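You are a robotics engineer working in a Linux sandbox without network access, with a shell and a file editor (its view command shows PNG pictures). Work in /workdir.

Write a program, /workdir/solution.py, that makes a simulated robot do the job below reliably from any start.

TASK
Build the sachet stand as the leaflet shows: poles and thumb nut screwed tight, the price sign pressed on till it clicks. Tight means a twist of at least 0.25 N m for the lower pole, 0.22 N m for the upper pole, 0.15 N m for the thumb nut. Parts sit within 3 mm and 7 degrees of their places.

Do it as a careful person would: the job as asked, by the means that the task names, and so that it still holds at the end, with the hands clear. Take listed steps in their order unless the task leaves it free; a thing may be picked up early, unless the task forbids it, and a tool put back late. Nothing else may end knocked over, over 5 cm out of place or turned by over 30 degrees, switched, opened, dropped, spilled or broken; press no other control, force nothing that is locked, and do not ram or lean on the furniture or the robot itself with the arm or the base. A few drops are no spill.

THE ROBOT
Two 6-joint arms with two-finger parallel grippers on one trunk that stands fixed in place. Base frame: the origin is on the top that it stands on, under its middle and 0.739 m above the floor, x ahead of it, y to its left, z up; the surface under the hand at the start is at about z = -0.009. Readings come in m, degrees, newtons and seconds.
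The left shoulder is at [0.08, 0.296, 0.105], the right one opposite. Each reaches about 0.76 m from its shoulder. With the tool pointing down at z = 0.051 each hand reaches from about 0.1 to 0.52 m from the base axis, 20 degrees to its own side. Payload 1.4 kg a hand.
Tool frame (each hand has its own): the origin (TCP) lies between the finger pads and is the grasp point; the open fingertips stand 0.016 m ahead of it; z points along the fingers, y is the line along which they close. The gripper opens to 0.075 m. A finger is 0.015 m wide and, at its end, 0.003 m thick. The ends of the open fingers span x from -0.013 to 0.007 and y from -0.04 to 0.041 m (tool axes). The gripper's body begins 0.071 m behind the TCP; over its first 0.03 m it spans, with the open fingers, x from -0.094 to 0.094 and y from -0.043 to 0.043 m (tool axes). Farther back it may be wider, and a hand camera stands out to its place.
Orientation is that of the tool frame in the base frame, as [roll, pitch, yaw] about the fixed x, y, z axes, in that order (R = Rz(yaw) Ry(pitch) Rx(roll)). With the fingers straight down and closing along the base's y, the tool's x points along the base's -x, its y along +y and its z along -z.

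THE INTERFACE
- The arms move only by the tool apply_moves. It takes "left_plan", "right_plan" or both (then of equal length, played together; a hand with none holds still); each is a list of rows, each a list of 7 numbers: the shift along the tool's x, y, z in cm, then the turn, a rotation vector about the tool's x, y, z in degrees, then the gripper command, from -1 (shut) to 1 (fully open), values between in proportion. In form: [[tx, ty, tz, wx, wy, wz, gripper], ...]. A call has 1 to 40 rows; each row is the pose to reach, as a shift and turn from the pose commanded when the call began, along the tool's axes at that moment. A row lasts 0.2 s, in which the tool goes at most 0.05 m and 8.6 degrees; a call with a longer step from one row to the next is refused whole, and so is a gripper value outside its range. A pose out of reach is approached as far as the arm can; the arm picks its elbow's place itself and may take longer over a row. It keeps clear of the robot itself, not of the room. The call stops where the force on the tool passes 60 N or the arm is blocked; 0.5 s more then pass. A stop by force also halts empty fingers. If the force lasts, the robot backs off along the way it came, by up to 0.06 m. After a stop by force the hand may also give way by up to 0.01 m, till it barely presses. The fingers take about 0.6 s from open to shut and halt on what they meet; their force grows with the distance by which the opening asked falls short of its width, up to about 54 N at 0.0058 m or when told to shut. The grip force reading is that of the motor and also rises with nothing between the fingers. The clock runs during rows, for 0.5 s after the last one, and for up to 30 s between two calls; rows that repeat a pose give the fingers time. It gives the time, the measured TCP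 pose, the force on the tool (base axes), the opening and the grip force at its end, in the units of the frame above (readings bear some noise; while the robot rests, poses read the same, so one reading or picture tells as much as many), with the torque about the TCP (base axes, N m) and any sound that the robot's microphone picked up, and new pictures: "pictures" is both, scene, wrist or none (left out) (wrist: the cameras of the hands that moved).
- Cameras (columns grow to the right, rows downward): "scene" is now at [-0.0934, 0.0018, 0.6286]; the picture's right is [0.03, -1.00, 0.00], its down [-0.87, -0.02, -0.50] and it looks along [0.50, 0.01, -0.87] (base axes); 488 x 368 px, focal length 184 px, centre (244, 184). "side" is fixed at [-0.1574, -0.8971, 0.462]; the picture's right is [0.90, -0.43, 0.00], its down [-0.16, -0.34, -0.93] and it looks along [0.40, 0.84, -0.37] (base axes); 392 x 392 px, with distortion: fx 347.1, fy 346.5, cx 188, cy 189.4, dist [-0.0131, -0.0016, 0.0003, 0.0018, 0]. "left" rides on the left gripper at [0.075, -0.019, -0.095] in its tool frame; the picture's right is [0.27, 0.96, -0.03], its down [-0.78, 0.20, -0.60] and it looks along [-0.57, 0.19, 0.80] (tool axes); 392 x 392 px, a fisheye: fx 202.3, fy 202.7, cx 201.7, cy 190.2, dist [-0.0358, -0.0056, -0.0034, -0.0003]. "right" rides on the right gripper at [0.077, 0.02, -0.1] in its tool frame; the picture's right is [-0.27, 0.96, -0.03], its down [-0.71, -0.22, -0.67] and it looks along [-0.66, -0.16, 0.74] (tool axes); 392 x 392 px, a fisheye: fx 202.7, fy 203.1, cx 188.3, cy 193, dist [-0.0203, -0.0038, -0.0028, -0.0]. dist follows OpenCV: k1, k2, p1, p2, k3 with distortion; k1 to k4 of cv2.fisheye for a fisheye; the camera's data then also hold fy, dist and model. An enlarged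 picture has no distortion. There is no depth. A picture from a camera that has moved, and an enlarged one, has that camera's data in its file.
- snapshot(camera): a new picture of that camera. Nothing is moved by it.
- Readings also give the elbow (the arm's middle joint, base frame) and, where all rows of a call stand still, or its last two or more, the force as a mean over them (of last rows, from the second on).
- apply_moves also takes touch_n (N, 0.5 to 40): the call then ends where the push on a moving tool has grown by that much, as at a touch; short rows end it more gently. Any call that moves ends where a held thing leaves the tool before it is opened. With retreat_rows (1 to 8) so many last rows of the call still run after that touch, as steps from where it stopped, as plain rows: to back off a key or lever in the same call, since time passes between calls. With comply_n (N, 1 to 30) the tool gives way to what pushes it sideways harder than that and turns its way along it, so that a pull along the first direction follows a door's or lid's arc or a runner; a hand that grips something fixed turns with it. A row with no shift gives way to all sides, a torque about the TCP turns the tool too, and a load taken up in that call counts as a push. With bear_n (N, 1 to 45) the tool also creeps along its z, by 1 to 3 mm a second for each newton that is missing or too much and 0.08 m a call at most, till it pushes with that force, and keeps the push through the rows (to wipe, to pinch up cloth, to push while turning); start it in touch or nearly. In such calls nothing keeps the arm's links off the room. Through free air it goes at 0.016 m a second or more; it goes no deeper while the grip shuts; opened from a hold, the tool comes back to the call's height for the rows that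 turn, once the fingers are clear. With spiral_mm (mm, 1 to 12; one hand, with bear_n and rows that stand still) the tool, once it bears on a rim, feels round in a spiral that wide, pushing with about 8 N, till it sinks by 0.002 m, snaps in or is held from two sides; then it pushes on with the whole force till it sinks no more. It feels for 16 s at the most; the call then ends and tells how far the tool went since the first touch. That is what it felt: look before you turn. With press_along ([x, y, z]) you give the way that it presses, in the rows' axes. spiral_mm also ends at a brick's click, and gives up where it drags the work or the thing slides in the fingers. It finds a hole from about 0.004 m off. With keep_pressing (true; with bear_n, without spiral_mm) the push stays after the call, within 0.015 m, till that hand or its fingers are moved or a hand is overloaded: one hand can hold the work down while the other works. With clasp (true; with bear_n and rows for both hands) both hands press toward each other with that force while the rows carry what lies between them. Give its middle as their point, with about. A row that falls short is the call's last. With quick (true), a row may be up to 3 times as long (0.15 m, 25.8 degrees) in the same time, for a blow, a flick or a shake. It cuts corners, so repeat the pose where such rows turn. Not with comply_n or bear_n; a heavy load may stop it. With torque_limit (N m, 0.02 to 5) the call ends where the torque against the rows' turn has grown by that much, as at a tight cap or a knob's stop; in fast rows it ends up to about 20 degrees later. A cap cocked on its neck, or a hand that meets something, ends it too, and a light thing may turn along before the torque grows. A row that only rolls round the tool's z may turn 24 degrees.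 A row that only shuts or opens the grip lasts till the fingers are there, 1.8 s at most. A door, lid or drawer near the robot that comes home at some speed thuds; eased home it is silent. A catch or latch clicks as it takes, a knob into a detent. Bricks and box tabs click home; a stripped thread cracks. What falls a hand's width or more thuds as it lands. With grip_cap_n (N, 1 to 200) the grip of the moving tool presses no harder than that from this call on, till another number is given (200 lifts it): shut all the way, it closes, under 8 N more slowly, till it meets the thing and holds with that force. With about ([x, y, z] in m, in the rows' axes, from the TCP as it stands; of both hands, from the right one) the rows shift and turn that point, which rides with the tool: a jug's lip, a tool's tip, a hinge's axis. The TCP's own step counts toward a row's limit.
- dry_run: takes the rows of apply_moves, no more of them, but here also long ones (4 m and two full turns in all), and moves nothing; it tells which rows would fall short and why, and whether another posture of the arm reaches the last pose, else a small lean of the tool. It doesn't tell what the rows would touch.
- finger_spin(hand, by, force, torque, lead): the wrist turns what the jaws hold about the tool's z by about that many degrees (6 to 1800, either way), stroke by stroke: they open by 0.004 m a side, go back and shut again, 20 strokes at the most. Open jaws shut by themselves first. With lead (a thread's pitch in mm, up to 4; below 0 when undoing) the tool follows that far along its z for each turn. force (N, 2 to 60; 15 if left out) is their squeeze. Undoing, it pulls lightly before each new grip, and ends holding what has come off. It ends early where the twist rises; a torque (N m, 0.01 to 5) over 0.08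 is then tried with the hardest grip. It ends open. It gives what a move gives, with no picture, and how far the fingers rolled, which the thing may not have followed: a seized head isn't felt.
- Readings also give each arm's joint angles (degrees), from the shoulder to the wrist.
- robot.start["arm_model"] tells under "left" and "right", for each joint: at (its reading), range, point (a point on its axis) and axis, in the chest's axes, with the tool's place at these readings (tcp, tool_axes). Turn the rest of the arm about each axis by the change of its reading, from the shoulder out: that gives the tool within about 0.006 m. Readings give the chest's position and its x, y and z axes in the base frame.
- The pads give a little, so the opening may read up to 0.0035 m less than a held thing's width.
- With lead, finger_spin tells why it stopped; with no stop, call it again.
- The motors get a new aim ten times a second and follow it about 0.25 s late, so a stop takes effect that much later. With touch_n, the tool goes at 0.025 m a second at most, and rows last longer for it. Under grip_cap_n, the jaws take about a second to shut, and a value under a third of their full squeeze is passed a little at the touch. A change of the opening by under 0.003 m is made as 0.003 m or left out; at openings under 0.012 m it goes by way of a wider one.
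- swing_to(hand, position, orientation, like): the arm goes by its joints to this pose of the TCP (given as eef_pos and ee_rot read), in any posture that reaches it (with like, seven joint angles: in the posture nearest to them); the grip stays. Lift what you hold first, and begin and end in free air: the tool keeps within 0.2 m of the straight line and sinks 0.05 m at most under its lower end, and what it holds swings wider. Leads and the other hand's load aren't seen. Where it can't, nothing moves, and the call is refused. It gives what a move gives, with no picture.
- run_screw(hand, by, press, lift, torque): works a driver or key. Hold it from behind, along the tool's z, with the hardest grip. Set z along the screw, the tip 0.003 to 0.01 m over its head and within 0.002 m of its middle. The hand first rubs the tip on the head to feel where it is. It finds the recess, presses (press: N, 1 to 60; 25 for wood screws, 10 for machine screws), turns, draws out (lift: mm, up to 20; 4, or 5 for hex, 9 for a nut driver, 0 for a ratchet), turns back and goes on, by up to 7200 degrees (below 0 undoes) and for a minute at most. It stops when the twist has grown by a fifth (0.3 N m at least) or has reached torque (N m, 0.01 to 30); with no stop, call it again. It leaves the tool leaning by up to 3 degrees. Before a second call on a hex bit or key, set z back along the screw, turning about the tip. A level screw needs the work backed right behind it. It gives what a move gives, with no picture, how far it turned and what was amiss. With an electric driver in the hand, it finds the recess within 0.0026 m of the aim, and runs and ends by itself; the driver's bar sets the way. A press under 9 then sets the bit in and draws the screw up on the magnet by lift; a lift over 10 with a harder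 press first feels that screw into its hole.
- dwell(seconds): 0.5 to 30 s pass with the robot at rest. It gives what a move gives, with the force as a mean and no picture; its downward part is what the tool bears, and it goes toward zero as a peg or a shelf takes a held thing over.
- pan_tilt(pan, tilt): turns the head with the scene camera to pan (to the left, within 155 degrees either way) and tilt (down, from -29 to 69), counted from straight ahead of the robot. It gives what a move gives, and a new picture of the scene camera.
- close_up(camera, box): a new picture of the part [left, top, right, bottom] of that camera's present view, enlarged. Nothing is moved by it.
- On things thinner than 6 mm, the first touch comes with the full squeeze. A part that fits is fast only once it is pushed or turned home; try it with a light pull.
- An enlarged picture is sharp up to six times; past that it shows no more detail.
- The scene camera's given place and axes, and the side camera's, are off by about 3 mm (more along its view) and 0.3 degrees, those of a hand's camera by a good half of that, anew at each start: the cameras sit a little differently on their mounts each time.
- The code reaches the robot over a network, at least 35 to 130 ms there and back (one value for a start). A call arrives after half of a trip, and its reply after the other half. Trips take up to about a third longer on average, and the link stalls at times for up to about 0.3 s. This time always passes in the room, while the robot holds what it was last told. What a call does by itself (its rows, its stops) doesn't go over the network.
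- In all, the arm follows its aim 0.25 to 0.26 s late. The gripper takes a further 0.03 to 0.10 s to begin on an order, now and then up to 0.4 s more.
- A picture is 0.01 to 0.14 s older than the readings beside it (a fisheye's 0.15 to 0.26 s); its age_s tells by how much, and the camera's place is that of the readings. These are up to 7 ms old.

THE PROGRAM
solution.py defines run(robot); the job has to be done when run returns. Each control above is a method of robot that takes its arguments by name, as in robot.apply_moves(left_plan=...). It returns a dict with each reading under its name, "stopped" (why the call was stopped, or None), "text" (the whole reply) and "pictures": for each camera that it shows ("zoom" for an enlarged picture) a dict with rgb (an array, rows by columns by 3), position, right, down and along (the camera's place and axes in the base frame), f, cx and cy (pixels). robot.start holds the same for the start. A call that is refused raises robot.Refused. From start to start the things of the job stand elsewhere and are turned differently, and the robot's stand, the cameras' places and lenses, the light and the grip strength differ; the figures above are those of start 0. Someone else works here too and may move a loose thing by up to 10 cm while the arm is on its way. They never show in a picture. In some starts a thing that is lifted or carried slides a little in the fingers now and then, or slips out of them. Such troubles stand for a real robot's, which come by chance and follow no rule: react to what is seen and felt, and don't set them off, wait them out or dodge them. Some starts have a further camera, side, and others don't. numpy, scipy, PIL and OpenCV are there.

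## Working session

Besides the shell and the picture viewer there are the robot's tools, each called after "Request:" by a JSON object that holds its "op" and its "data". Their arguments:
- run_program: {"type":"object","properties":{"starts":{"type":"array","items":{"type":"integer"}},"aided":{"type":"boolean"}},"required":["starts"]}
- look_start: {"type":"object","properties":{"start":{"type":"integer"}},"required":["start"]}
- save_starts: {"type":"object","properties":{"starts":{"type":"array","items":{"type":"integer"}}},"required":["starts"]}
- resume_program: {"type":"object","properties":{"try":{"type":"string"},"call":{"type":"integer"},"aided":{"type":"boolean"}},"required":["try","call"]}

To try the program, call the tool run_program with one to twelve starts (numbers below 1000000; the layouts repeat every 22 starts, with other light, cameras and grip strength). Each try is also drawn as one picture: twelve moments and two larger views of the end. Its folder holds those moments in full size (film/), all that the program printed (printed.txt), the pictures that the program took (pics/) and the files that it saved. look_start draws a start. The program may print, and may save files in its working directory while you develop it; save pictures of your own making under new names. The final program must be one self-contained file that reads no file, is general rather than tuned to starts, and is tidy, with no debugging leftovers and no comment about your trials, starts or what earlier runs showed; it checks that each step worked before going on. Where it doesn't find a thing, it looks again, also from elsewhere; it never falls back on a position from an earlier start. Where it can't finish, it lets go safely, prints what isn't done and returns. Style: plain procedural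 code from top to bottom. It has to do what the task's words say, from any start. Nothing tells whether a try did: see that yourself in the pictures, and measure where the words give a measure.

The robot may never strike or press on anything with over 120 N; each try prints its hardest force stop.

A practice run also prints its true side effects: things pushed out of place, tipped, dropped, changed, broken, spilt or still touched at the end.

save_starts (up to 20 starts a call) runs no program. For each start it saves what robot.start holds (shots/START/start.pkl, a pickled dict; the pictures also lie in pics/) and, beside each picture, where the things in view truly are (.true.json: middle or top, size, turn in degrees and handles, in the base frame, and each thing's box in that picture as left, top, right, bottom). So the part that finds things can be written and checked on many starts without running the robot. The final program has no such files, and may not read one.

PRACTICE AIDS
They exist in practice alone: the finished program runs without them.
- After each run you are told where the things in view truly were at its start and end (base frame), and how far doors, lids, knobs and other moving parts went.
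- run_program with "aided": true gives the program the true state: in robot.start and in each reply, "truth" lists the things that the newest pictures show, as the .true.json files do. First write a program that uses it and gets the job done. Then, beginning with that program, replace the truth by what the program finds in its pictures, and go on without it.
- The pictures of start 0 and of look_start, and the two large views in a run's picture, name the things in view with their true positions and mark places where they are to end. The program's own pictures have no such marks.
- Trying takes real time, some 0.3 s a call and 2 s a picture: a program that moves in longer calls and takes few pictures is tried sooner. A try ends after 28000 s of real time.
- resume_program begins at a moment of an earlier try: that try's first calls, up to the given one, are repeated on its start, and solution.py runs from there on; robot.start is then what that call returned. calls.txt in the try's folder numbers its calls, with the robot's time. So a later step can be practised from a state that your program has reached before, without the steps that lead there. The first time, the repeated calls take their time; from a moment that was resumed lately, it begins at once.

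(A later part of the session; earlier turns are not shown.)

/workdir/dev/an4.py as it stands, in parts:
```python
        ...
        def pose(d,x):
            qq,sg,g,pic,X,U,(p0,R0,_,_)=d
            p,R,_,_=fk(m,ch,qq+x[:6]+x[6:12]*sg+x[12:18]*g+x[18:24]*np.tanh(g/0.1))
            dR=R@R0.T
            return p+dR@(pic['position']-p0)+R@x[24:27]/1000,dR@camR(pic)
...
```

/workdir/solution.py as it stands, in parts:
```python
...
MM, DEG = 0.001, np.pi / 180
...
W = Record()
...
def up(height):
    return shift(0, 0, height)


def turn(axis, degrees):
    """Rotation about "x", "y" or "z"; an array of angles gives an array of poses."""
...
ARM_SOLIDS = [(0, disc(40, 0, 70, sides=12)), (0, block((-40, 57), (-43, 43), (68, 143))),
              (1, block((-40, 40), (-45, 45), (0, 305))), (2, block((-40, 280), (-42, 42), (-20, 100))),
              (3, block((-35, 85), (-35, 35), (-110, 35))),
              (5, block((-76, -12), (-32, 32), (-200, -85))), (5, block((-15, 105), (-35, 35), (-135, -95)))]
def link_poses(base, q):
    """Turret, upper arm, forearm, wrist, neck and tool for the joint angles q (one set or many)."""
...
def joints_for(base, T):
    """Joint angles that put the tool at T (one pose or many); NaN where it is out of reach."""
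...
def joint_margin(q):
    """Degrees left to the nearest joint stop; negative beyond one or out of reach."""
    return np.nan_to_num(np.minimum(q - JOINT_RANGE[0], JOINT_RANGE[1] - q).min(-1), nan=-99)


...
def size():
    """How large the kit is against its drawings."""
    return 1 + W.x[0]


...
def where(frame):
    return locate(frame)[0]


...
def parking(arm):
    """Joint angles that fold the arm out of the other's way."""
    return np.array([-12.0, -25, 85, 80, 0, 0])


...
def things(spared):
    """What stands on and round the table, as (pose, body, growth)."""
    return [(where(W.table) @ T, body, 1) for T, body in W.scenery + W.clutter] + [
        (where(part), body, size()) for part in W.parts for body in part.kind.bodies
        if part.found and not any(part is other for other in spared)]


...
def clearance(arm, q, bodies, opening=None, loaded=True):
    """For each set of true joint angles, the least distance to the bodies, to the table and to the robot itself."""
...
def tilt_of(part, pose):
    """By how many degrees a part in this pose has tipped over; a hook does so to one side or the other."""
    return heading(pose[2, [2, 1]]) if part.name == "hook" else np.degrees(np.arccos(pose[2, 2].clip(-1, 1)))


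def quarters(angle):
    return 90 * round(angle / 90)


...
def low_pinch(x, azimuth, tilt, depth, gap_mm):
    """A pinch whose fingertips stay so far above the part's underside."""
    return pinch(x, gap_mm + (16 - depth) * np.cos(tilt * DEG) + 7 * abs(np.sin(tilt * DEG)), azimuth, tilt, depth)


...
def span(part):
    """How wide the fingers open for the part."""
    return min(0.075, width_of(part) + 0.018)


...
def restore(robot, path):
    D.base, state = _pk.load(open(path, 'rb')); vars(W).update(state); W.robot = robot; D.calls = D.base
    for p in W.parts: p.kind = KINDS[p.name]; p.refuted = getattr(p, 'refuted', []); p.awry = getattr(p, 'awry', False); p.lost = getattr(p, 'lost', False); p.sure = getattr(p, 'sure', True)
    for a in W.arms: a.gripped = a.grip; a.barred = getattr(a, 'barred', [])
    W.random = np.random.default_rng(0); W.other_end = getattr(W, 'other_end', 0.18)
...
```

View /workdir/tmp/m.png

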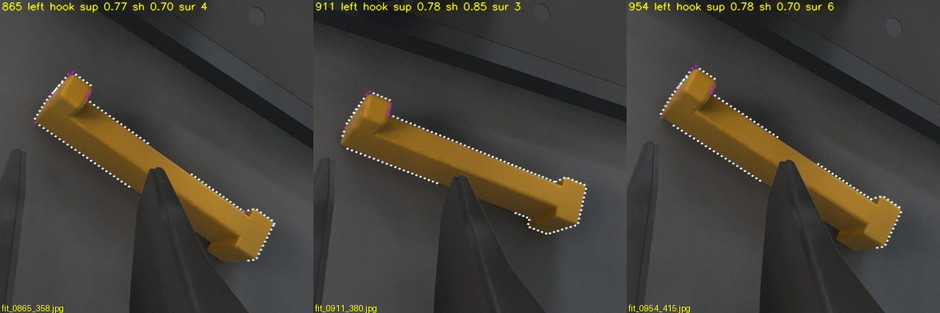

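```bash
cd /workdir && R=runs/048_start239; ls $R/pics | grep -E '^(88[89]|89[0-9]|90[0-3]|92[3-6]).*png'; python3 mont.py tmp/m.png 3 1.0 $R/fit_0892_376.jpg $R/fit_0897_377.jpg $R/fit_0925_378.jpg; cat src/b_geometry.py | sed -n 60,169p
```

```text
888_zoom.png
890_zoom.png
897_zoom.png
900_zoom.png
902_zoom.png
923_zoom.png
924_zoom.png
926_zoom.png
    return Record(corners=corners, planes=np.unique(ConvexHull(corners).equations.round(6), axis=0), turned=turned,
                  middle=(corners.min(0) + corners.max(0)) / 2, half=np.ptp(corners, axis=0) / 2)


def ring(radius, z, sides=48):
    angles = np.arange(sides + 1) * 2 * np.pi / sides
    return np.c_[radius * np.cos(angles), radius * np.sin(angles), np.full(sides + 1, z)]


def lathe(*profile, sides=48):
    return solid(np.vstack([ring(radius, z, sides)[1:] for radius, z in profile]), turned=True)


def disc(radius, low, high, bevel=0.0, sides=48):
    return lathe((radius - bevel, low), (radius, low + bevel), (radius, high - bevel), (radius - bevel, high), sides=sides)


def block(xs, ys, zs, bevel=0.0):
    corners = np.array(list(itertools.product(xs, ys, zs)), float)
    inward = bevel * np.sign(corners.mean(0) - corners)
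    return solid(np.vstack([corners + inward * (1 - keep) for keep in np.eye(3)]))


# ---------------------------------------------------------------- the arms

JOINT_RANGE = np.array([[-148, -88, 2, -88, -88, -118], [148, 118, 175, 88, 88, 118]])
ARM_SOLIDS = [(0, disc(40, 0, 70, sides=12)), (0, block((-40, 57), (-43, 43), (68, 143))),
              (1, block((-40, 40), (-45, 45), (0, 305))), (2, block((-40, 280), (-42, 42), (-20, 100))),
              (3, block((-35, 85), (-35, 35), (-110, 35))),
              (5, block((-76, -12), (-32, 32), (-200, -85))), (5, block((-15, 105), (-35, 35), (-135, -95)))]


def link_poses(base, q):
    """Turret, upper arm, forearm, wrist, neck and tool for the joint angles q (one set or many)."""
    turret = base @ turn("z", q[..., 0])
    upper = turret @ shift(0.02, 0, 0.105) @ turn("y", q[..., 1])
    fore = upper @ shift(0, 0, 0.264) @ turn("y", q[..., 2] - 90)
    wrist = fore @ shift(0.245, 0, 0.06) @ turn("y", q[..., 3] - 90)
    neck = wrist @ shift(0, 0, -0.074) @ turn("x", q[..., 4])
    tool = neck @ turn("z", q[..., 5]) @ shift(-0.044, 0, -0.1663) @ turn("y", 180)
    return turret, upper, fore, wrist, neck, tool


def joint_axes(links):
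    """The six joints' directions and a point on each."""
    frames = [(links[k], axis) for k, axis in ((0, 2), (1, 1), (2, 1), (3, 1), (4, 0), (4, 2))]
    return np.array([T[:3, axis] for T, axis in frames]), np.array([T[:3, 3] for T, _ in frames])


def joints_for(base, T):
    """Joint angles that put the tool at T (one pose or many); NaN where it is out of reach."""
    T = inverse(base) @ T
    neck = T[..., :3, 3] + T[..., :3, :3] @ [-0.044, 0, -0.1663]
    swing = np.degrees(np.arctan2(neck[..., 1], neck[..., 0]))
    M = turn("z", -swing) @ T @ turn("y", 180)
    pitch = np.arctan2(M[..., 0, 2], M[..., 2, 2])
    out = np.hypot(neck[..., 0], neck[..., 1]) + 0.074 * np.sin(pitch) - 0.02
    rise = neck[..., 2] + 0.074 * np.cos(pitch) - 0.105
    upper, fore = 0.264, np.hypot(0.245, 0.06)
    cosine = (out ** 2 + rise ** 2 - upper ** 2 - fore ** 2) / (2 * upper * fore)
    bend = np.arccos(np.where(np.abs(cosine) <= 1, cosine, np.nan))
    shoulder = np.arctan2(out, rise) - np.arctan2(fore * np.sin(bend), upper + fore * np.cos(bend))
    elbow = bend + np.arctan2(0.06, 0.245)
    lean, roll = np.arcsin(np.clip(-M[..., 1, 2], -1, 1)), np.arctan2(M[..., 1, 0], M[..., 1, 1])
    return np.degrees(np.stack([swing * DEG, shoulder, elbow, pitch - shoulder - elbow + np.pi, lean, roll], -1))


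def joint_margin(q):
    """Degrees left to the nearest joint stop; negative beyond one or out of reach."""
    return np.nan_to_num(np.minimum(q - JOINT_RANGE[0], JOINT_RANGE[1] - q).min(-1), nan=-99)


def hand_solids(opening, margin):
    """Fingers and gripper body in the tool frame, for an opening and a margin in mm."""
    side = [(7, 16, 3), (-6, 16, 3), (-19, 0, 5), (-35, -20, 9), (-55, -40, 14), (7, -40, 18), (-85, -62, 22), (7, -62, 22)]
    fingers = [solid([(x + np.sign(x) * margin, sign * (opening / 2 + y), z + margin)
                      for x, z, thick in side for y in (-margin, thick + margin)]) for sign in (1, -1)]
    return fingers + [block((-95, 8 + margin), (-60, 60), (-85, -62))]


# ---------------------------------------------------------------- the kit

def kind(colour, solids, marks=(), bulk=()):
    """A part's drawing. The marks are edges within its upward faces; the bulk takes room but shows no useful edges."""
    corners = np.vstack([s.corners for s in solids])
    middle = (corners.min(0) + corners.max(0)) / 2
    return Record(colour=colour, solids=solids, bodies=[*solids, *bulk], marks=[np.array(line, float) * MM for line in marks],
                  corners=corners, middle=middle, radius=norm(corners - middle, axis=1).max(), height=corners[:, 2].max())


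T_SLOT = np.array([(28.7, -4.05), (23.8, -4.05), (23.8, -6.85), (15.3, -6.85),
                   (15.3, 6.85), (23.8, 6.85), (23.8, 4.05), (28.7, 4.05)])
HUB_TOP = np.vstack([np.c_[T_SLOT, np.full(8, 22)], ring(29, 22)[2:7]])
PAINTS = {"red": (-2, 26), "yellow": (45, 24), "green": (130, 45), "blue": (220, 30)}
HUES = dict(PAINTS, brass=PAINTS["yellow"])
KINDS = {
    "foot": kind("white", [lathe((3.85, 32), (3.85, 40), (2.95, 42)), disc(5, 31.4, 32)],
                 bulk=[disc(70, 0, 18), disc(5, 18, 32)]),
    "collar": kind("red", [disc(21, 0, 14, 0.85)], [ring(5.45, 14)]),
    "lower pole": kind("steel", [lathe((12.5, 0), (12.5, 72.9), (11.4, 74)), lathe((3.85, 74), (3.85, 82), (2.95, 84))],
                       [ring(11.4, 74)]),
    "upper pole": kind("steel", [lathe((12.5, 0), (12.5, 73.1), (11.6, 74)), lathe((6.25, 74), (6.25, 104.1), (5.8, 104.6)),
                                 lathe((3.3, 104.6), (3.3, 125), (2.95, 126.7))], [ring(11.6, 74)]),
    "hub": kind("blue", [disc(29, 0, 22)], [ring(6.8, 22), *carry(turn("z", np.arange(6) * 60), HUB_TOP)]),
    "hook": kind("yellow", [block((-4, 4), (-6.6, 6.6), (0, 17.8), 0.4), block((0, 70), (-3.75, 3.75), (0, 17.8), 0.4),
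                            block((63.5, 70), (-3.75, 3.75), (10, 26.5), 0.4)]),
    "cover": kind("green", [disc(29, 0, 8, 0.85)], [ring(6.8, 8)]),
    "nut": kind("brass", [disc(14, 0, 12, 0.5, 12)], [ring(4.4, 12)]),
    "sign": kind("red", [lathe((21.5, 0), (22.2, 0.7), (22.2, 31.1), (20.3, 33))]),
}
```

View /workdir/tmp/m.png

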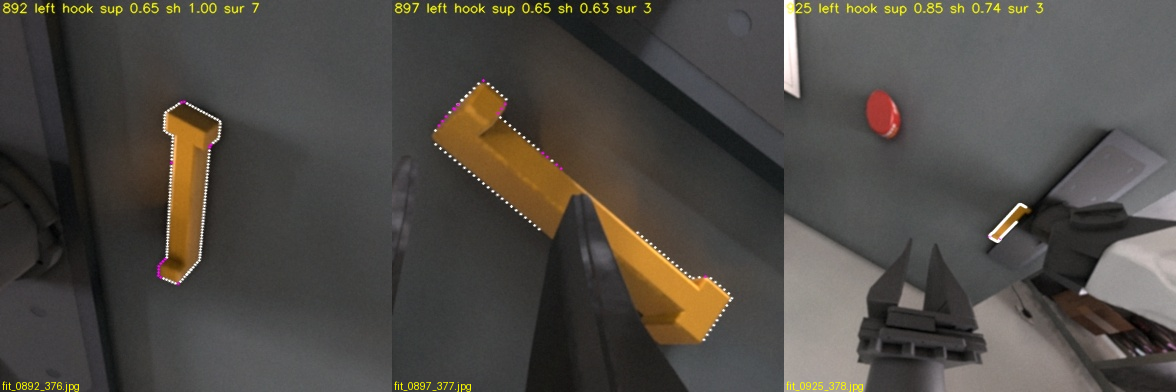

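```bash
cd /workdir && cat dev/wrap.py | head -120; cat dev/e4.py; cat dev/e8.py; ls -d runs/*_start{19,41,63,85,107,129,151,173,195,217,239} 2>/dev/null; ls tmp/*.py
```

```text
# ======== development wrapper ========
import pickle as _pk, time as _time, traceback as _tb, os as _os
np.set_printoptions(precision=2, suppress=True, linewidth=170)
D = Record(calls=0, zooms=0, log=None, truth={}, fits=0, events=[], t0=_time.time())
NAMES={'stand foot':'foot','collar':'collar','slotted hub':'hub','hook arm':'hook','hub cover':'cover','lower pole':'lower pole','upper pole':'upper pole','thumb nut':'nut','price sign':'sign'}
def dbg(*a):
    if D.log is None: D.log = open('dbg.txt', 'w')
    print('[%d]' % D.calls, *a, file=D.log, flush=True)
_STD = ('t:', 'left_', 'right_', 'chest', 'head', 'left joints', 'right joints')
class Spy:
    def __init__(self, robot):
        self._r, self.start, self.Refused = robot, robot.start, robot.Refused
    def __getattr__(self, name):
        def call(**kw):
            try: r = getattr(self._r, name)(**kw)
            except self.Refused as e:
                dbg('REFUSED', name, e); raise
            D.calls += 1; D.zooms += name == 'close_up'
            if name not in ('close_up', 'snapshot', 'dry_run'):
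                h = kw.get('hand') or ('left' if 'left_plan' in kw else 'right')
                extra = [l for l in r['text'].split('\n') if not l.startswith(_STD)]
                dbg('  ', name, {k: (len(v) if 'plan' in k else np.round(v, 2).tolist() if not isinstance(v, str) else v) for k, v in kw.items()}, 't', r['t'], r[h + '_eef_pos'], 'F', r[h + '_contact_force'], 'M', r[h + '_ft_torque'], 'w', r[h + '_grip_width'], r[h + '_grip_force'], *extra)
                D.events.append(('move', D.calls, {k: v for k, v in r.items() if k not in ('pictures', 'text', 'truth')}, {a.name: a.aim for a in W.arms}, name, kw))
            if name == 'dry_run' and 'every' not in r['text']: dbg('DRY', r['text'][:300].replace('\n', ' '))
            if r.get('truth'): D.last = r['truth']
            return r
        return call
_match = match
def match(view, part, play, draws=0):
    fit = _match(view, part, play, draws)
    if fit is None:
        dbg('fit', view.camera.name, part.name, None); return fit
    H, m = measurement(view.camera, part, fit)
    g = gap(relation(part, view.camera)[0], fit.pose)
    txt = '%s %s sup %.2f sh %.2f sur %.0f' % (view.camera.name, part.name, fit.support, fit.share, surprise(H, m))
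    dbg('fit', txt, 'mm', np.round(g[:3] / MM, 1), 'deg', np.round(g[3:] / DEG, 1))
    D.events.append(('fit', D.calls, view.camera.name, [p is part for p in W.parts].index(True) if any(p is part for p in W.parts) else -1, fit.pose, fit.rates, fit.misfit, fit.support, fit.share, size(), D.zooms - 1, part.name))
    if view.rgb.shape[1] < 500:
        im = np.clip(view.rgb * 1.3, 0, 255).astype(np.uint8)[..., ::-1].copy()
        for u, w in zip(fit.edges.pixels, fit.weight):
            cv2.circle(im, tuple(np.round(u * 16).astype(int).tolist()), 12, (255, 255, 255) if w > 0.3 else (255, 0, 255), -1, cv2.LINE_AA, 4)
        cv2.putText(im, '%d %s' % (D.calls, txt), (2, 12), 0, 0.42, (0, 255, 255), 1, cv2.LINE_AA)
        D.fits += 1; cv2.imwrite('fit_%04d_%03d.jpg' % (D.calls, D.fits % 1000), im)
    return fit
def checkpoint(name):
    robot, W.robot = W.robot, None
    _pk.dump((D.calls, dict(vars(W))), open('ck_%s.pkl' % name, 'wb')); W.robot = robot
    dbg('CHECKPOINT', name); print(name[:5], D.calls, end='; ')
def restore(robot, path):
    D.base, state = _pk.load(open(path, 'rb')); vars(W).update(state); W.robot = robot; D.calls = D.base
    for p in W.parts: p.kind = KINDS[p.name]; p.refuted = getattr(p, 'refuted', []); p.awry = getattr(p, 'awry', False); p.lost = getattr(p, 'lost', False); p.sure = getattr(p, 'sure', True)
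    for a in W.arms: a.gripped = a.grip; a.barred = getattr(a, 'barred', [])
    W.random = np.random.default_rng(0); W.other_end = getattr(W, 'other_end', 0.18)
def truth(name=None, camera='scene'):
    T = W.robot.snapshot(camera=camera).get('truth', [])
    return [t for t in T if name is None or NAMES.get(t['name']) in name]
def tell(*names):
    for t in truth(names): dbg('TRUTH', t['name'], t['centre'], 'yaw', t['yaw'], 'tilt', t['tilt'], t['foot_top_z'])
def tpose(t, sc):
    k = KINDS[NAMES[t['name']]]; R = turn('z', t['yaw'])
    if t['tilt'] > 45: return shift(*t['centre'][:2], 0.0125 * sc) @ R @ turn('y', 90) @ shift(0, 0, -k.middle[2] * sc)
    return shift(*t['centre'][:2], 0) @ R @ shift(-k.middle[0] * sc, 0, 0)
def compare(T):
    for p in W.parts:
        c = carry(scaled(where(p)), p.kind.middle[None])[0]
        t = min([t for t in T if NAMES.get(t['name']) == p.name], key=lambda t: norm(c - t['centre']), default=None)
        if t and p.found: dbg('CMP', p.name, np.round((c - t['centre']) / MM, 1), 'yaw %.0f/%.0f' % (heading(where(p)[:, 0]), t['yaw']), 'tilt', t['tilt'])
_run = globals().get('run')
def run(robot):
    try: experiment(Spy(robot))
    except Exception: print(_tb.format_exc()[-200:]); dbg(_tb.format_exc())
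    _pk.dump(D.events, open('events.pkl', 'wb')); print('calls', D.calls, 'real s', round(_time.time() - D.t0))
def rel(part, base):
    A, B = where(part), where(base)
    return np.round(np.r_[(A[:3, 3] - B[:3, 3]) / MM, (A[:2, 2] - B[:2, 2]) / DEG, wrapped(heading(A[:, 0]) - heading(B[:, 0]))], 1)
_attempt, _scan, _survey, _search = attempt, scan, survey, search
def attempt(step, what):
    robot, W.robot = W.robot, None; _pk.dump((D.calls, dict(vars(W))), open('ck_%04d.pkl' % D.calls, 'wb')); W.robot = robot
    ok = _attempt(step, what)
    if not ok: print('x', what, D.calls, end='; ')
    return ok
def scan(view, spots, *a):
    robot, W.robot = W.robot, None; W.view = Record(**dict(vars(view), rgb=view.rgb.clip(0, 255).astype(np.uint8), slopes={})); _pk.dump((D.calls, dict(vars(W))), open('scan_%04d.pkl' % D.calls, 'wb')); W.robot = robot; del W.view
    return _scan(view, spots, *a)
def survey():
    _survey(); compare(truth()); dbg('size', size(), 'table', W.table.pose[2, 3])
def search(part, *a):
    c = D.calls; tell(part.name); ok = _search(part, *a); D.searches = getattr(D, 'searches', 0) + 1
    if D.searches < 8: print('s', part.name, c, int(ok), end='; ')
    assert D.searches < 25
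    return ok
def experiment(robot):
    _run(robot)
def experiment(robot):
    restore(robot, '/workdir/runs/044_start156/ck_1320.pkl')
    print(any(attempt(press_on, 'sign') for _ in range(4)))
    finish()
runs/029_start19
runs/031_start19
runs/032_start41
runs/034_start63
runs/041_start85
runs/044_start107
runs/044_start195
runs/045_start195
runs/047_start217
runs/048_start239
tmp/d1.py
tmp/d2.py
tmp/d3.py
tmp/ed.py
tmp/p.py
tmp/p1.py
tmp/p2.py
tmp/s.py
tmp/showscan.py
tmp/solution_042.py
tmp/studs2.py
tmp/t.py
tmp/t1.py
tmp/t195.py
tmp/t217.py
tmp/td.py
tmp/tsign.py
tmp/tspin.py
tmp/x.py
```

```bash
cd /workdir && for r in 029_start19 031_start19 032_start41 034_start63 041_start85 044_start107 044_start195 045_start195 047_start217; do echo $r: $(tr '\n' ' ' < runs/$r/printed.txt | cut -c1-200); grep -h "PLAN push" runs/$r/dbg.txt | cut -c1-160| head -5; done; cat tmp/t217.py; sed -n 1,60p src/b_geometry.py
```

```text
029_start19: s hook 57 1; s lower pole 147 1; s lower pole 170 1; s lower pole 183 1; s lower pole 196 1; s lower pole 238 1; s lower pole 332 1; x sign 1312; The sachet stand is built. calls 1401 real s 2927
031_start19: hook [0.14 0.37] -0.2 87 -> [ 0.12 -0. ] 4.8 calls 112 real s 237
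[90] PLAN push hook 1.9 left [0.   0.12] 0 [-0.56  0.06 -0.83] [ 0.14  0.38 -0.01]
[93] PLAN push hook 1.7 left [0.06 0.1 ] 0 [-0.67  0.25 -0.7 ] [ 0.14  0.38 -0.01]
[94] PLAN push hook 1.4 left [ 0.12 -0.  ] 0 [-0.17 -0.34 -0.93] [ 0.14  0.38 -0.01]
032_start41: s hook 57 1; s hook 748 1; The sachet stand is built. calls 1028 real s 2700
[739] PLAN push hook 2.6 left [0.05 0.03] 0 [-0.46  0.41 -0.78] [ 0.14  0.37 -0.  ]
[740] PLAN push hook 2.4 left [ 0.03 -0.05] 0.02531385423743867 [-0.37 -0.6  -0.7 ] [ 0.14  0.37 -0.  ]
034_start63: s hook 56 1; s collar 97 1; s hook 784 1; s hook 826 1; The sachet stand is built. calls 1113 real s 2557
[776] PLAN push hook left [0.03 0.05] 0.025327240610472947 [-0.78 -0.15 -0.61] [ 0.14  0.38 -0.01]
[817] PLAN push hook left [ 0.06 -0.  ] 0.025327076954319364 [-0.38 -0.1  -0.92] [ 0.14  0.38 -0.01]
041_start85: s hook 54 1; s hook 793 1; s hook 834 1; The sachet stand is built. calls 1066 real s 2816
[783] PLAN push hook left [ 0.06 -0.  ] 0.02534018589423014 [-0.49 -0.14 -0.86] [ 0.14  0.37 -0.01]
[784] PLAN push hook left [0.03 0.05] 0.02534018589423014 [-0.59 -0.23 -0.78] [ 0.14  0.37 -0.01]
[785] PLAN push hook left [0.05 0.03] 0.02534018589423014 [-0.73 -0.11 -0.68] [ 0.14  0.37 -0.01]
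044_start107: s hook 57 1; s hook 788 1; The sachet stand is built. calls 1041 real s 2959
[780] PLAN push hook left [0.05 0.03] 0.02532826587264491 [-0.71 -0.19 -0.68] [ 0.13  0.37 -0.  ]
044_start195: s hook 58 1; s hook 767 1; s hook 804 1; x 5 834; s foot 837 1; x 5 857; s foot 860 1; x 5 880; s foot 883 1; x 5 897; s foot 911 0; x 5 1002; x 5 1113; Not done: hook 5 Not done: hook 6 Not done: cov
045_start195: 20 0 | 60 0 | -60 -60 | 115 0 | 170 179 | -30 0 | 20 0 | 60 0 | -60 0 | 115 0 | 170 0 | -30 0 | True 20 20 | 60 80 | -60 20 | 115 0 | 170 1 | -30 -29 | calls 677 real s 1403
047_start217: s hook 60 1; s collar 99 1; s hook 766 1; s hook 870 1; s hook 917 1; s hook 959 1; x 6 993; s hook 993 1; x 6 1047; x 6 1142; x 6 1195; x 6 1291; x 6 1387; Not done: hook 6 Not done: cover Not done:
[856] PLAN push hook left [ 0.06 -0.  ] 0.025313136935739673 [-0.52 -0.17 -0.84] [ 0.13  0.37 -0.01]
[857] PLAN push hook left [0.03 0.05] 0.025313136935739673 [-0.5  -0.14 -0.85] [ 0.13  0.37 -0.01]
[858] PLAN push hook left [0.05 0.03] 0.025313136935739673 [-0.54 -0.22 -0.81] [ 0.13  0.37 -0.01]
[859] PLAN push hook left [ 0.12 -0.  ] 0.025313136935739673 [-0.58 -0.19 -0.79] [ 0.13  0.37 -0.01]
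[860] PLAN push hook left [0.1  0.06] 0.025313136935739673 [-0.48 -0.24 -0.84] [ 0.13  0.37 -0.01]
import sys, pickle, glob
sys.path.insert(0,'/workdir')
import solution as S
from solution import *
for d in sorted(glob.glob('/workdir/runs/04[147]_*')):
    cks=sorted(glob.glob(d+'/ck_*.pkl'))
    if len(cks)<8: continue
    restore(None,cks[7])
    out=[]
    for e in pickle.load(open(d+'/events.pkl','rb')):
        if e[0]!='move' or e[4]!='apply_moves': continue
        arm=W.arms['right_plan' in e[5]]
        q=joints_for(arm.nominal, read_pose(e[2], arm.name))
        if np.isnan(q).any(): continue
        T=link_poses(arm.base.pose,true_joints(arm,q))[5]
        c=(carry(T,np.array([(-94,43,-71),(-94,-43,-71)])*MM)[:,2].min()-W.table.pose[2,3])/MM
        b=(carry(T,np.array([(-81,31,-83),(-81,-31,-83)])*MM)[:,2].min()-W.table.pose[2,3])/MM-16
        if c<9: out.append('%d c%.0f b%.0f M%.1f'%(e[1],c,b,norm(e[2][arm.name+'_ft_torque'])))
    if out: print(d[-12:], '; '.join(out[:12]))


# ---------------------------------------------------------------- geometry

def shift(x, y, z):
    T = np.eye(4)
    T[:3, 3] = x, y, z
    return T


def up(height):
    return shift(0, 0, height)


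def turn(axis, degrees):
    """Rotation about "x", "y" or "z"; an array of angles gives an array of poses."""
    angle = np.radians(degrees)
    i = "xyz".index(axis)
    j, k = (i + 1) % 3, (i + 2) % 3
    T = np.zeros(np.shape(angle) + (4, 4))
    T[..., i, i] = T[..., 3, 3] = 1
    T[..., j, j] = T[..., k, k] = np.cos(angle)
    T[..., k, j], T[..., j, k] = np.sin(angle), -np.sin(angle)
    return T


def pose_from(position, rotation):
    T = shift(*position)
    T[:3, :3] = rotation.as_matrix()
    return T


def carry(T, points):
    return points @ np.swapaxes(T[..., :3, :3], -1, -2) + T[..., None, :3, 3]


def nudged(T, step):
    """T shifted by step[:3] and turned about its own origin by step[3:], both in its parent's axes."""
    moved = shift(*(T[:3, 3] + step[:3]))
    moved[:3, :3] = cv2.Rodrigues(np.array(step[3:6], float))[0] @ T[:3, :3]
    return moved


def gap(A, B):
    """The step that nudges A onto B."""
    return np.r_[B[:3, 3] - A[:3, 3], Rotation.from_matrix(B[:3, :3] @ A[:3, :3].T).as_rotvec()]


def heading(vector):
    return np.degrees(np.arctan2(vector[1], vector[0]))


def wrapped(degrees, period=360):
    return (degrees + period / 2) % period - period / 2


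def solid(points, turned=False):
    """The convex body round the points (mm): its corners, its planes and its bounds."""
    corners = np.array(points, float) * MM
    return Record(corners=corners, planes=np.unique(ConvexHull(corners).equations.round(6), axis=0), turned=turned,
```

```bash
cd /workdir && cat > tmp/t239.py <<'E'
import sys, pickle, glob
sys.path.insert(0,'/workdir')
import solution as S
from solution import *
for ck in ('ck_0890','ck_0969'):
  restore(None,'/workdir/runs/048_start239/%s.pkl'%ck)
  part=[p for p in W.parts if p.name=='hook' and p.parent is W.table][0]
  print(where(part).round(3), part.found, W.table.pose[2,3], [a.base.pose[:3,3] for a in W.arms])
  lean=quarters(tilt_of(part,where(part)))
  arm=W.arms[1]
  for x in (16,25,37,50,58):
    for az in (0,180):
      for tilt in (-70,-60,-50,-40,-30,30,40,50,60,70):
        g=low_pinch(x,az,tilt,8,3) if not lean else up(8.9 * MM * size()) @ turn("x", -lean) @ low_pinch(x, az, tilt, 14.5, -2.5)
        T=where(part)@g
        q=joints_for(arm.base.pose,T)
        m=joint_margin(q)
        if m<0: continue
        out=[]
        other=W.arms[0]
        for pq in (parking(other), np.array([70.,-25,85,80,0,0]), np.array([0.,-40,60,30,0,0])):
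            links=link_poses(other.base.pose,pq)
            rs=[clearance(arm,q,[(links[k],b,1)],span(part),False)[0][0]/MM for k,b in ARM_SOLIDS]
            out.append(np.round(rs).astype(int).tolist())
        c=clearance(arm,q,things([part]),span(part),False)
        print(x,az,tilt,q.round(0),'m%.0f'%m,(np.array(c).ravel()/MM).round(0),out)
E
python3 tmp/t239.py
```

```text
[[-0.09  1.   -0.    0.14]
 [-1.   -0.09 -0.    0.38]
 [-0.    0.    1.   -0.01]
 [ 0.    0.    0.    1.  ]] True -0.0054858481252233054 [array([ 0.08,  0.31, -0.  ]), array([ 0.06, -0.29,  0.  ])]
16 180 50 [83. 59. 54. 17.  2.  0.] m52 [-12.  -1. -20.] [[-14, -40, -29, 138, 145, 145, 67], [-14, -37, -23, 50, 145, 145, 88], [-14, -40, -27, 145, 145, 145, 145]]
16 180 60 [83. 53. 73. -6.  2. -0.] m65 [-11. -27. -23.] [[-22, -45, -32, 145, 145, 145, 83], [-22, -33, -32, 78, 145, 145, 120], [-22, -44, -25, 145, 145, 145, 145]]
16 180 70 [ 83.  52.  85. -27.   2.  -0.] m61 [  6. -53. -30.] [[-18, -42, -23, 145, 145, 145, 107], [-18, -33, -31, 104, 145, 145, 145], [-18, -42, -19, 145, 145, 145, 145]]
25 180 40 [83. 75. 17. 48.  2.  1.] m15 [  2.   4. -20.] [[-10, -41, -32, 109, 145, 145, 37], [-10, -35, -25, 40, 145, 145, 68], [-10, -43, -23, 145, 145, 145, 145]]
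25 180 50 [83. 56. 60. 14.  2.  0.] m58 [-13.  -1. -20.] [[-14, -40, -28, 139, 145, 145, 67], [-14, -35, -28, 51, 145, 145, 93], [-14, -43, -28, 145, 145, 145, 145]]
25 180 60 [83. 51. 77. -8.  3.  0.] m65 [-12. -27. -23.] [[-17, -44, -32, 145, 145, 145, 83], [-17, -33, -35, 80, 145, 145, 126], [-17, -44, -25, 145, 145, 145, 145]]
25 180 70 [ 83.  50.  88. -29.   3.  -0.] m59 [  6. -53. -30.] [[-17, -42, -22, 145, 145, 145, 109], [-17, -31, -31, 108, 145, 145, 145], [-17, -42, -20, 145, 145, 145, 145]]
37 180 40 [83. 64. 38. 37.  2.  1.] m36 [  1.   4. -21.] [[-11, -45, -30, 113, 145, 133, 42], [-11, -37, -25, 33, 145, 145, 73], [-11, -44, -24, 145, 145, 145, 145]]
37 180 50 [83. 53. 66. 11.  2.  0.] m64 [-13.  -1. -22.] [[-14, -45, -37, 139, 145, 145, 67], [-14, -32, -37, 53, 145, 145, 101], [-14, -44, -29, 145, 145, 145, 145]]
37 180 60 [ 83.  48.  82. -10.   3.   0.] m65 [-12. -27. -23.] [[-10, -43, -31, 145, 145, 145, 85], [-10, -31, -33, 84, 145, 145, 134], [-10, -43, -26, 145, 145, 145, 145]]
37 180 70 [ 83.  48.  93. -31.   3.  -0.] m57 [  6. -53. -30.] [[-10, -42, -22, 145, 145, 145, 113], [-10, -28, -30, 110, 145, 145, 145], [-10, -37, -20, 145, 145, 145, 145]]
50 180 40 [83. 58. 49. 32.  2.  1.] m47 [  5.   4. -22.] [[-9, -43, -29, 117, 145, 136, 49], [-9, -33, -31, 32, 145, 145, 80], [-9, -45, -29, 145, 145, 145, 145]]
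50 180 50 [83. 49. 72.  8.  3.  0.] m65 [ -4.  -1. -23.] [[-10, -43, -36, 140, 145, 145, 67], [-10, -29, -35, 56, 145, 145, 109], [-10, -45, -30, 145, 145, 145, 145]]
50 180 60 [ 83.  46.  87. -13.   3.   0.] m65 [ -4. -27. -23.] [[-10, -37, -30, 145, 145, 145, 87], [-10, -30, -32, 89, 145, 145, 143], [-10, -33, -27, 145, 145, 145, 145]]
50 180 70 [ 83.  45.  97. -33.   3.  -0.] m55 [  6. -53. -30.] [[-8, -37, -21, 145, 145, 145, 118], [-8, -25, -27, 109, 145, 145, 145], [-8, -36, -21, 145, 145, 145, 145]]
58 180 40 [83. 56. 54. 30.  2.  1.] m52 [  9.   4. -23.] [[-10, -43, -37, 120, 145, 139, 54], [-10, -31, -38, 33, 145, 145, 85], [-10, -43, -30, 145, 145, 145, 145]]
58 180 50 [83. 47. 76.  7.  3.  1.] m65 [  4.  -1. -24.] [[-10, -42, -36, 141, 145, 145, 68], [-10, -28, -33, 59, 145, 145, 115], [-10, -40, -30, 145, 145, 145, 145]]
58 180 60 [ 83.  44.  90. -14.   3.   0.] m65 [  3. -27. -24.] [[-8, -33, -30, 145, 145, 145, 90], [-8, -28, -30, 92, 145, 145, 145], [-8, -33, -27, 145, 145, 145, 145]]
58 180 70 [ 82.  44. 100. -34.   3.  -0.] m54 [  6. -53. -30.] [[-5, -34, -21, 145, 145, 145, 121], [-5, -23, -24, 108, 145, 145, 145], [-5, -28, -19, 145, 145, 145, 145]]
[[ 0.01  0.   -1.    0.12]
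 [-1.   -0.04 -0.01  0.38]
 [-0.04  1.    0.    0.  ]
 [ 0.    0.    0.    1.  ]] False -0.005586075596953485 [array([ 0.08,  0.31, -0.  ]), array([ 0.06, -0.29,  0.  ])]
16 180 40 [84. 67. 33. 37.  5.  4.] m31 [ -6.   5. -31.] [[-24, -54, -44, 108, 145, 145, 46], [-24, -47, -44, 32, 145, 145, 71], [-24, -52, -37, 136, 145, 145, 145]]
16 180 50 [84. 55. 63.  9.  6.  3.] m61 [-23.  -7. -32.] [[-28, -49, -41, 134, 145, 145, 72], [-28, -48, -37, 52, 145, 145, 98], [-28, -52, -39, 145, 145, 145, 145]]
16 180 60 [ 84.  50.  80. -13.   6.   2.] m64 [-13. -33. -37.] [[-30, -50, -39, 145, 145, 145, 89], [-30, -48, -39, 84, 145, 145, 132], [-30, -50, -38, 145, 145, 145, 145]]
16 180 70 [ 84.  50.  90. -33.   7.   1.] m55 [ -8. -58. -39.] [[-30, -44, -28, 145, 145, 145, 116], [-30, -44, -32, 112, 145, 145, 145], [-30, -44, -30, 145, 145, 145, 145]]
25 180 40 [84. 63. 42. 33.  5.  4.] m40 [ -6.   4. -31.] [[-29, -52, -43, 111, 145, 145, 50], [-29, -46, -41, 30, 145, 145, 75], [-29, -52, -37, 138, 145, 145, 145]]
25 180 50 [84. 52. 68.  7.  6.  3.] m64 [-22.  -7. -32.] [[-30, -48, -43, 135, 145, 145, 72], [-30, -48, -40, 54, 145, 145, 104], [-30, -52, -42, 145, 145, 145, 145]]
25 180 60 [ 84.  49.  83. -14.   6.   2.] m64 [-13. -33. -38.] [[-29, -45, -37, 145, 145, 145, 90], [-29, -44, -42, 87, 145, 145, 139], [-29, -43, -37, 145, 145, 145, 145]]
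25 180 70 [ 84.  49.  93. -34.   7.   1.] m54 [ -8. -59. -39.] [[-29, -41, -27, 145, 145, 145, 119], [-29, -39, -33, 113, 145, 145, 145], [-29, -41, -30, 145, 145, 145, 145]]
37 180 40 [84. 58. 51. 28.  5.  4.] m49 [ -4.   4. -31.] [[-29, -49, -42, 116, 145, 145, 56], [-29, -46, -37, 30, 145, 145, 82], [-29, -51, -37, 142, 145, 145, 145]]
37 180 50 [84. 49. 73.  5.  6.  3.] m64 [-10.  -7. -33.] [[-26, -49, -43, 137, 145, 145, 72], [-26, -46, -44, 58, 145, 145, 113], [-26, -48, -42, 145, 145, 145, 145]]
37 180 60 [ 84.  46.  88. -16.   6.   2.] m64 [ -7. -33. -38.] [[-27, -48, -36, 145, 145, 145, 93], [-27, -35, -36, 93, 145, 145, 145], [-27, -48, -37, 145, 145, 145, 145]]
37 180 70 [ 83.  47.  97. -37.   7.   1.] m51 [ -7. -59. -38.] [[-25, -41, -25, 145, 145, 145, 124], [-25, -36, -24, 112, 145, 145, 145], [-25, -37, -28, 145, 145, 145, 145]]
50 180 40 [84. 54. 59. 24.  5.  4.] m57 [ -2.   3. -31.] [[-25, -46, -46, 123, 145, 145, 62], [-25, -44, -42, 33, 145, 145, 90], [-25, -49, -43, 145, 145, 145, 145]]
50 180 50 [84. 47. 79.  2.  6.  3.] m64 [ -4.  -8. -33.] [[-25, -46, -42, 139, 145, 145, 73], [-25, -37, -44, 64, 145, 145, 122], [-25, -46, -41, 145, 145, 145, 145]]
50 180 60 [ 84.  44.  92. -19.   7.   2.] m64 [ -4. -34. -39.] [[-24, -45, -34, 145, 145, 145, 98], [-24, -33, -32, 94, 145, 145, 145], [-24, -40, -33, 145, 145, 145, 145]]
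50 180 70 [ 83.  45. 101. -39.   7.   1.] m49 [ -7. -60. -38.] [[-23, -29, -24, 145, 145, 145, 130], [-23, -24, -18, 112, 145, 145, 145], [-23, -24, -24, 145, 145, 145, 145]]
58 180 30 [84. 67. 29. 51.  4.  4.] m27 [ -2.   3. -29.] [[-25, -49, -45, 94, 145, 145, 31], [-25, -44, -37, 19, 145, 145, 71], [-25, -50, -39, 131, 145, 145, 145]]
58 180 40 [84. 51. 64. 22.  5.  4.] m62 [ -2.   3. -31.] [[-25, -45, -45, 127, 145, 145, 62], [-25, -45, -45, 35, 145, 145, 96], [-25, -45, -43, 145, 145, 145, 145]]
58 180 50 [84. 45. 82.  1.  6.  3.] m64 [ -4.  -8. -34.] [[-24, -46, -41, 141, 145, 145, 75], [-24, -33, -38, 68, 145, 145, 128], [-24, -46, -41, 145, 145, 145, 145]]
58 180 60 [ 83.  42.  95. -20.   7.   2.] m65 [ -4. -34. -39.] [[-22, -37, -31, 145, 145, 145, 101], [-22, -33, -25, 93, 145, 145, 145], [-22, -33, -33, 145, 145, 145, 145]]
58 180 70 [ 83.  44. 104. -40.   7.   1.] m48 [ -7. -60. -39.] [[-20, -21, -18, 145, 145, 145, 134], [-20, -22, -12, 113, 145, 145, 145], [-20, -16, -16, 145, 145, 145, 145]]
```

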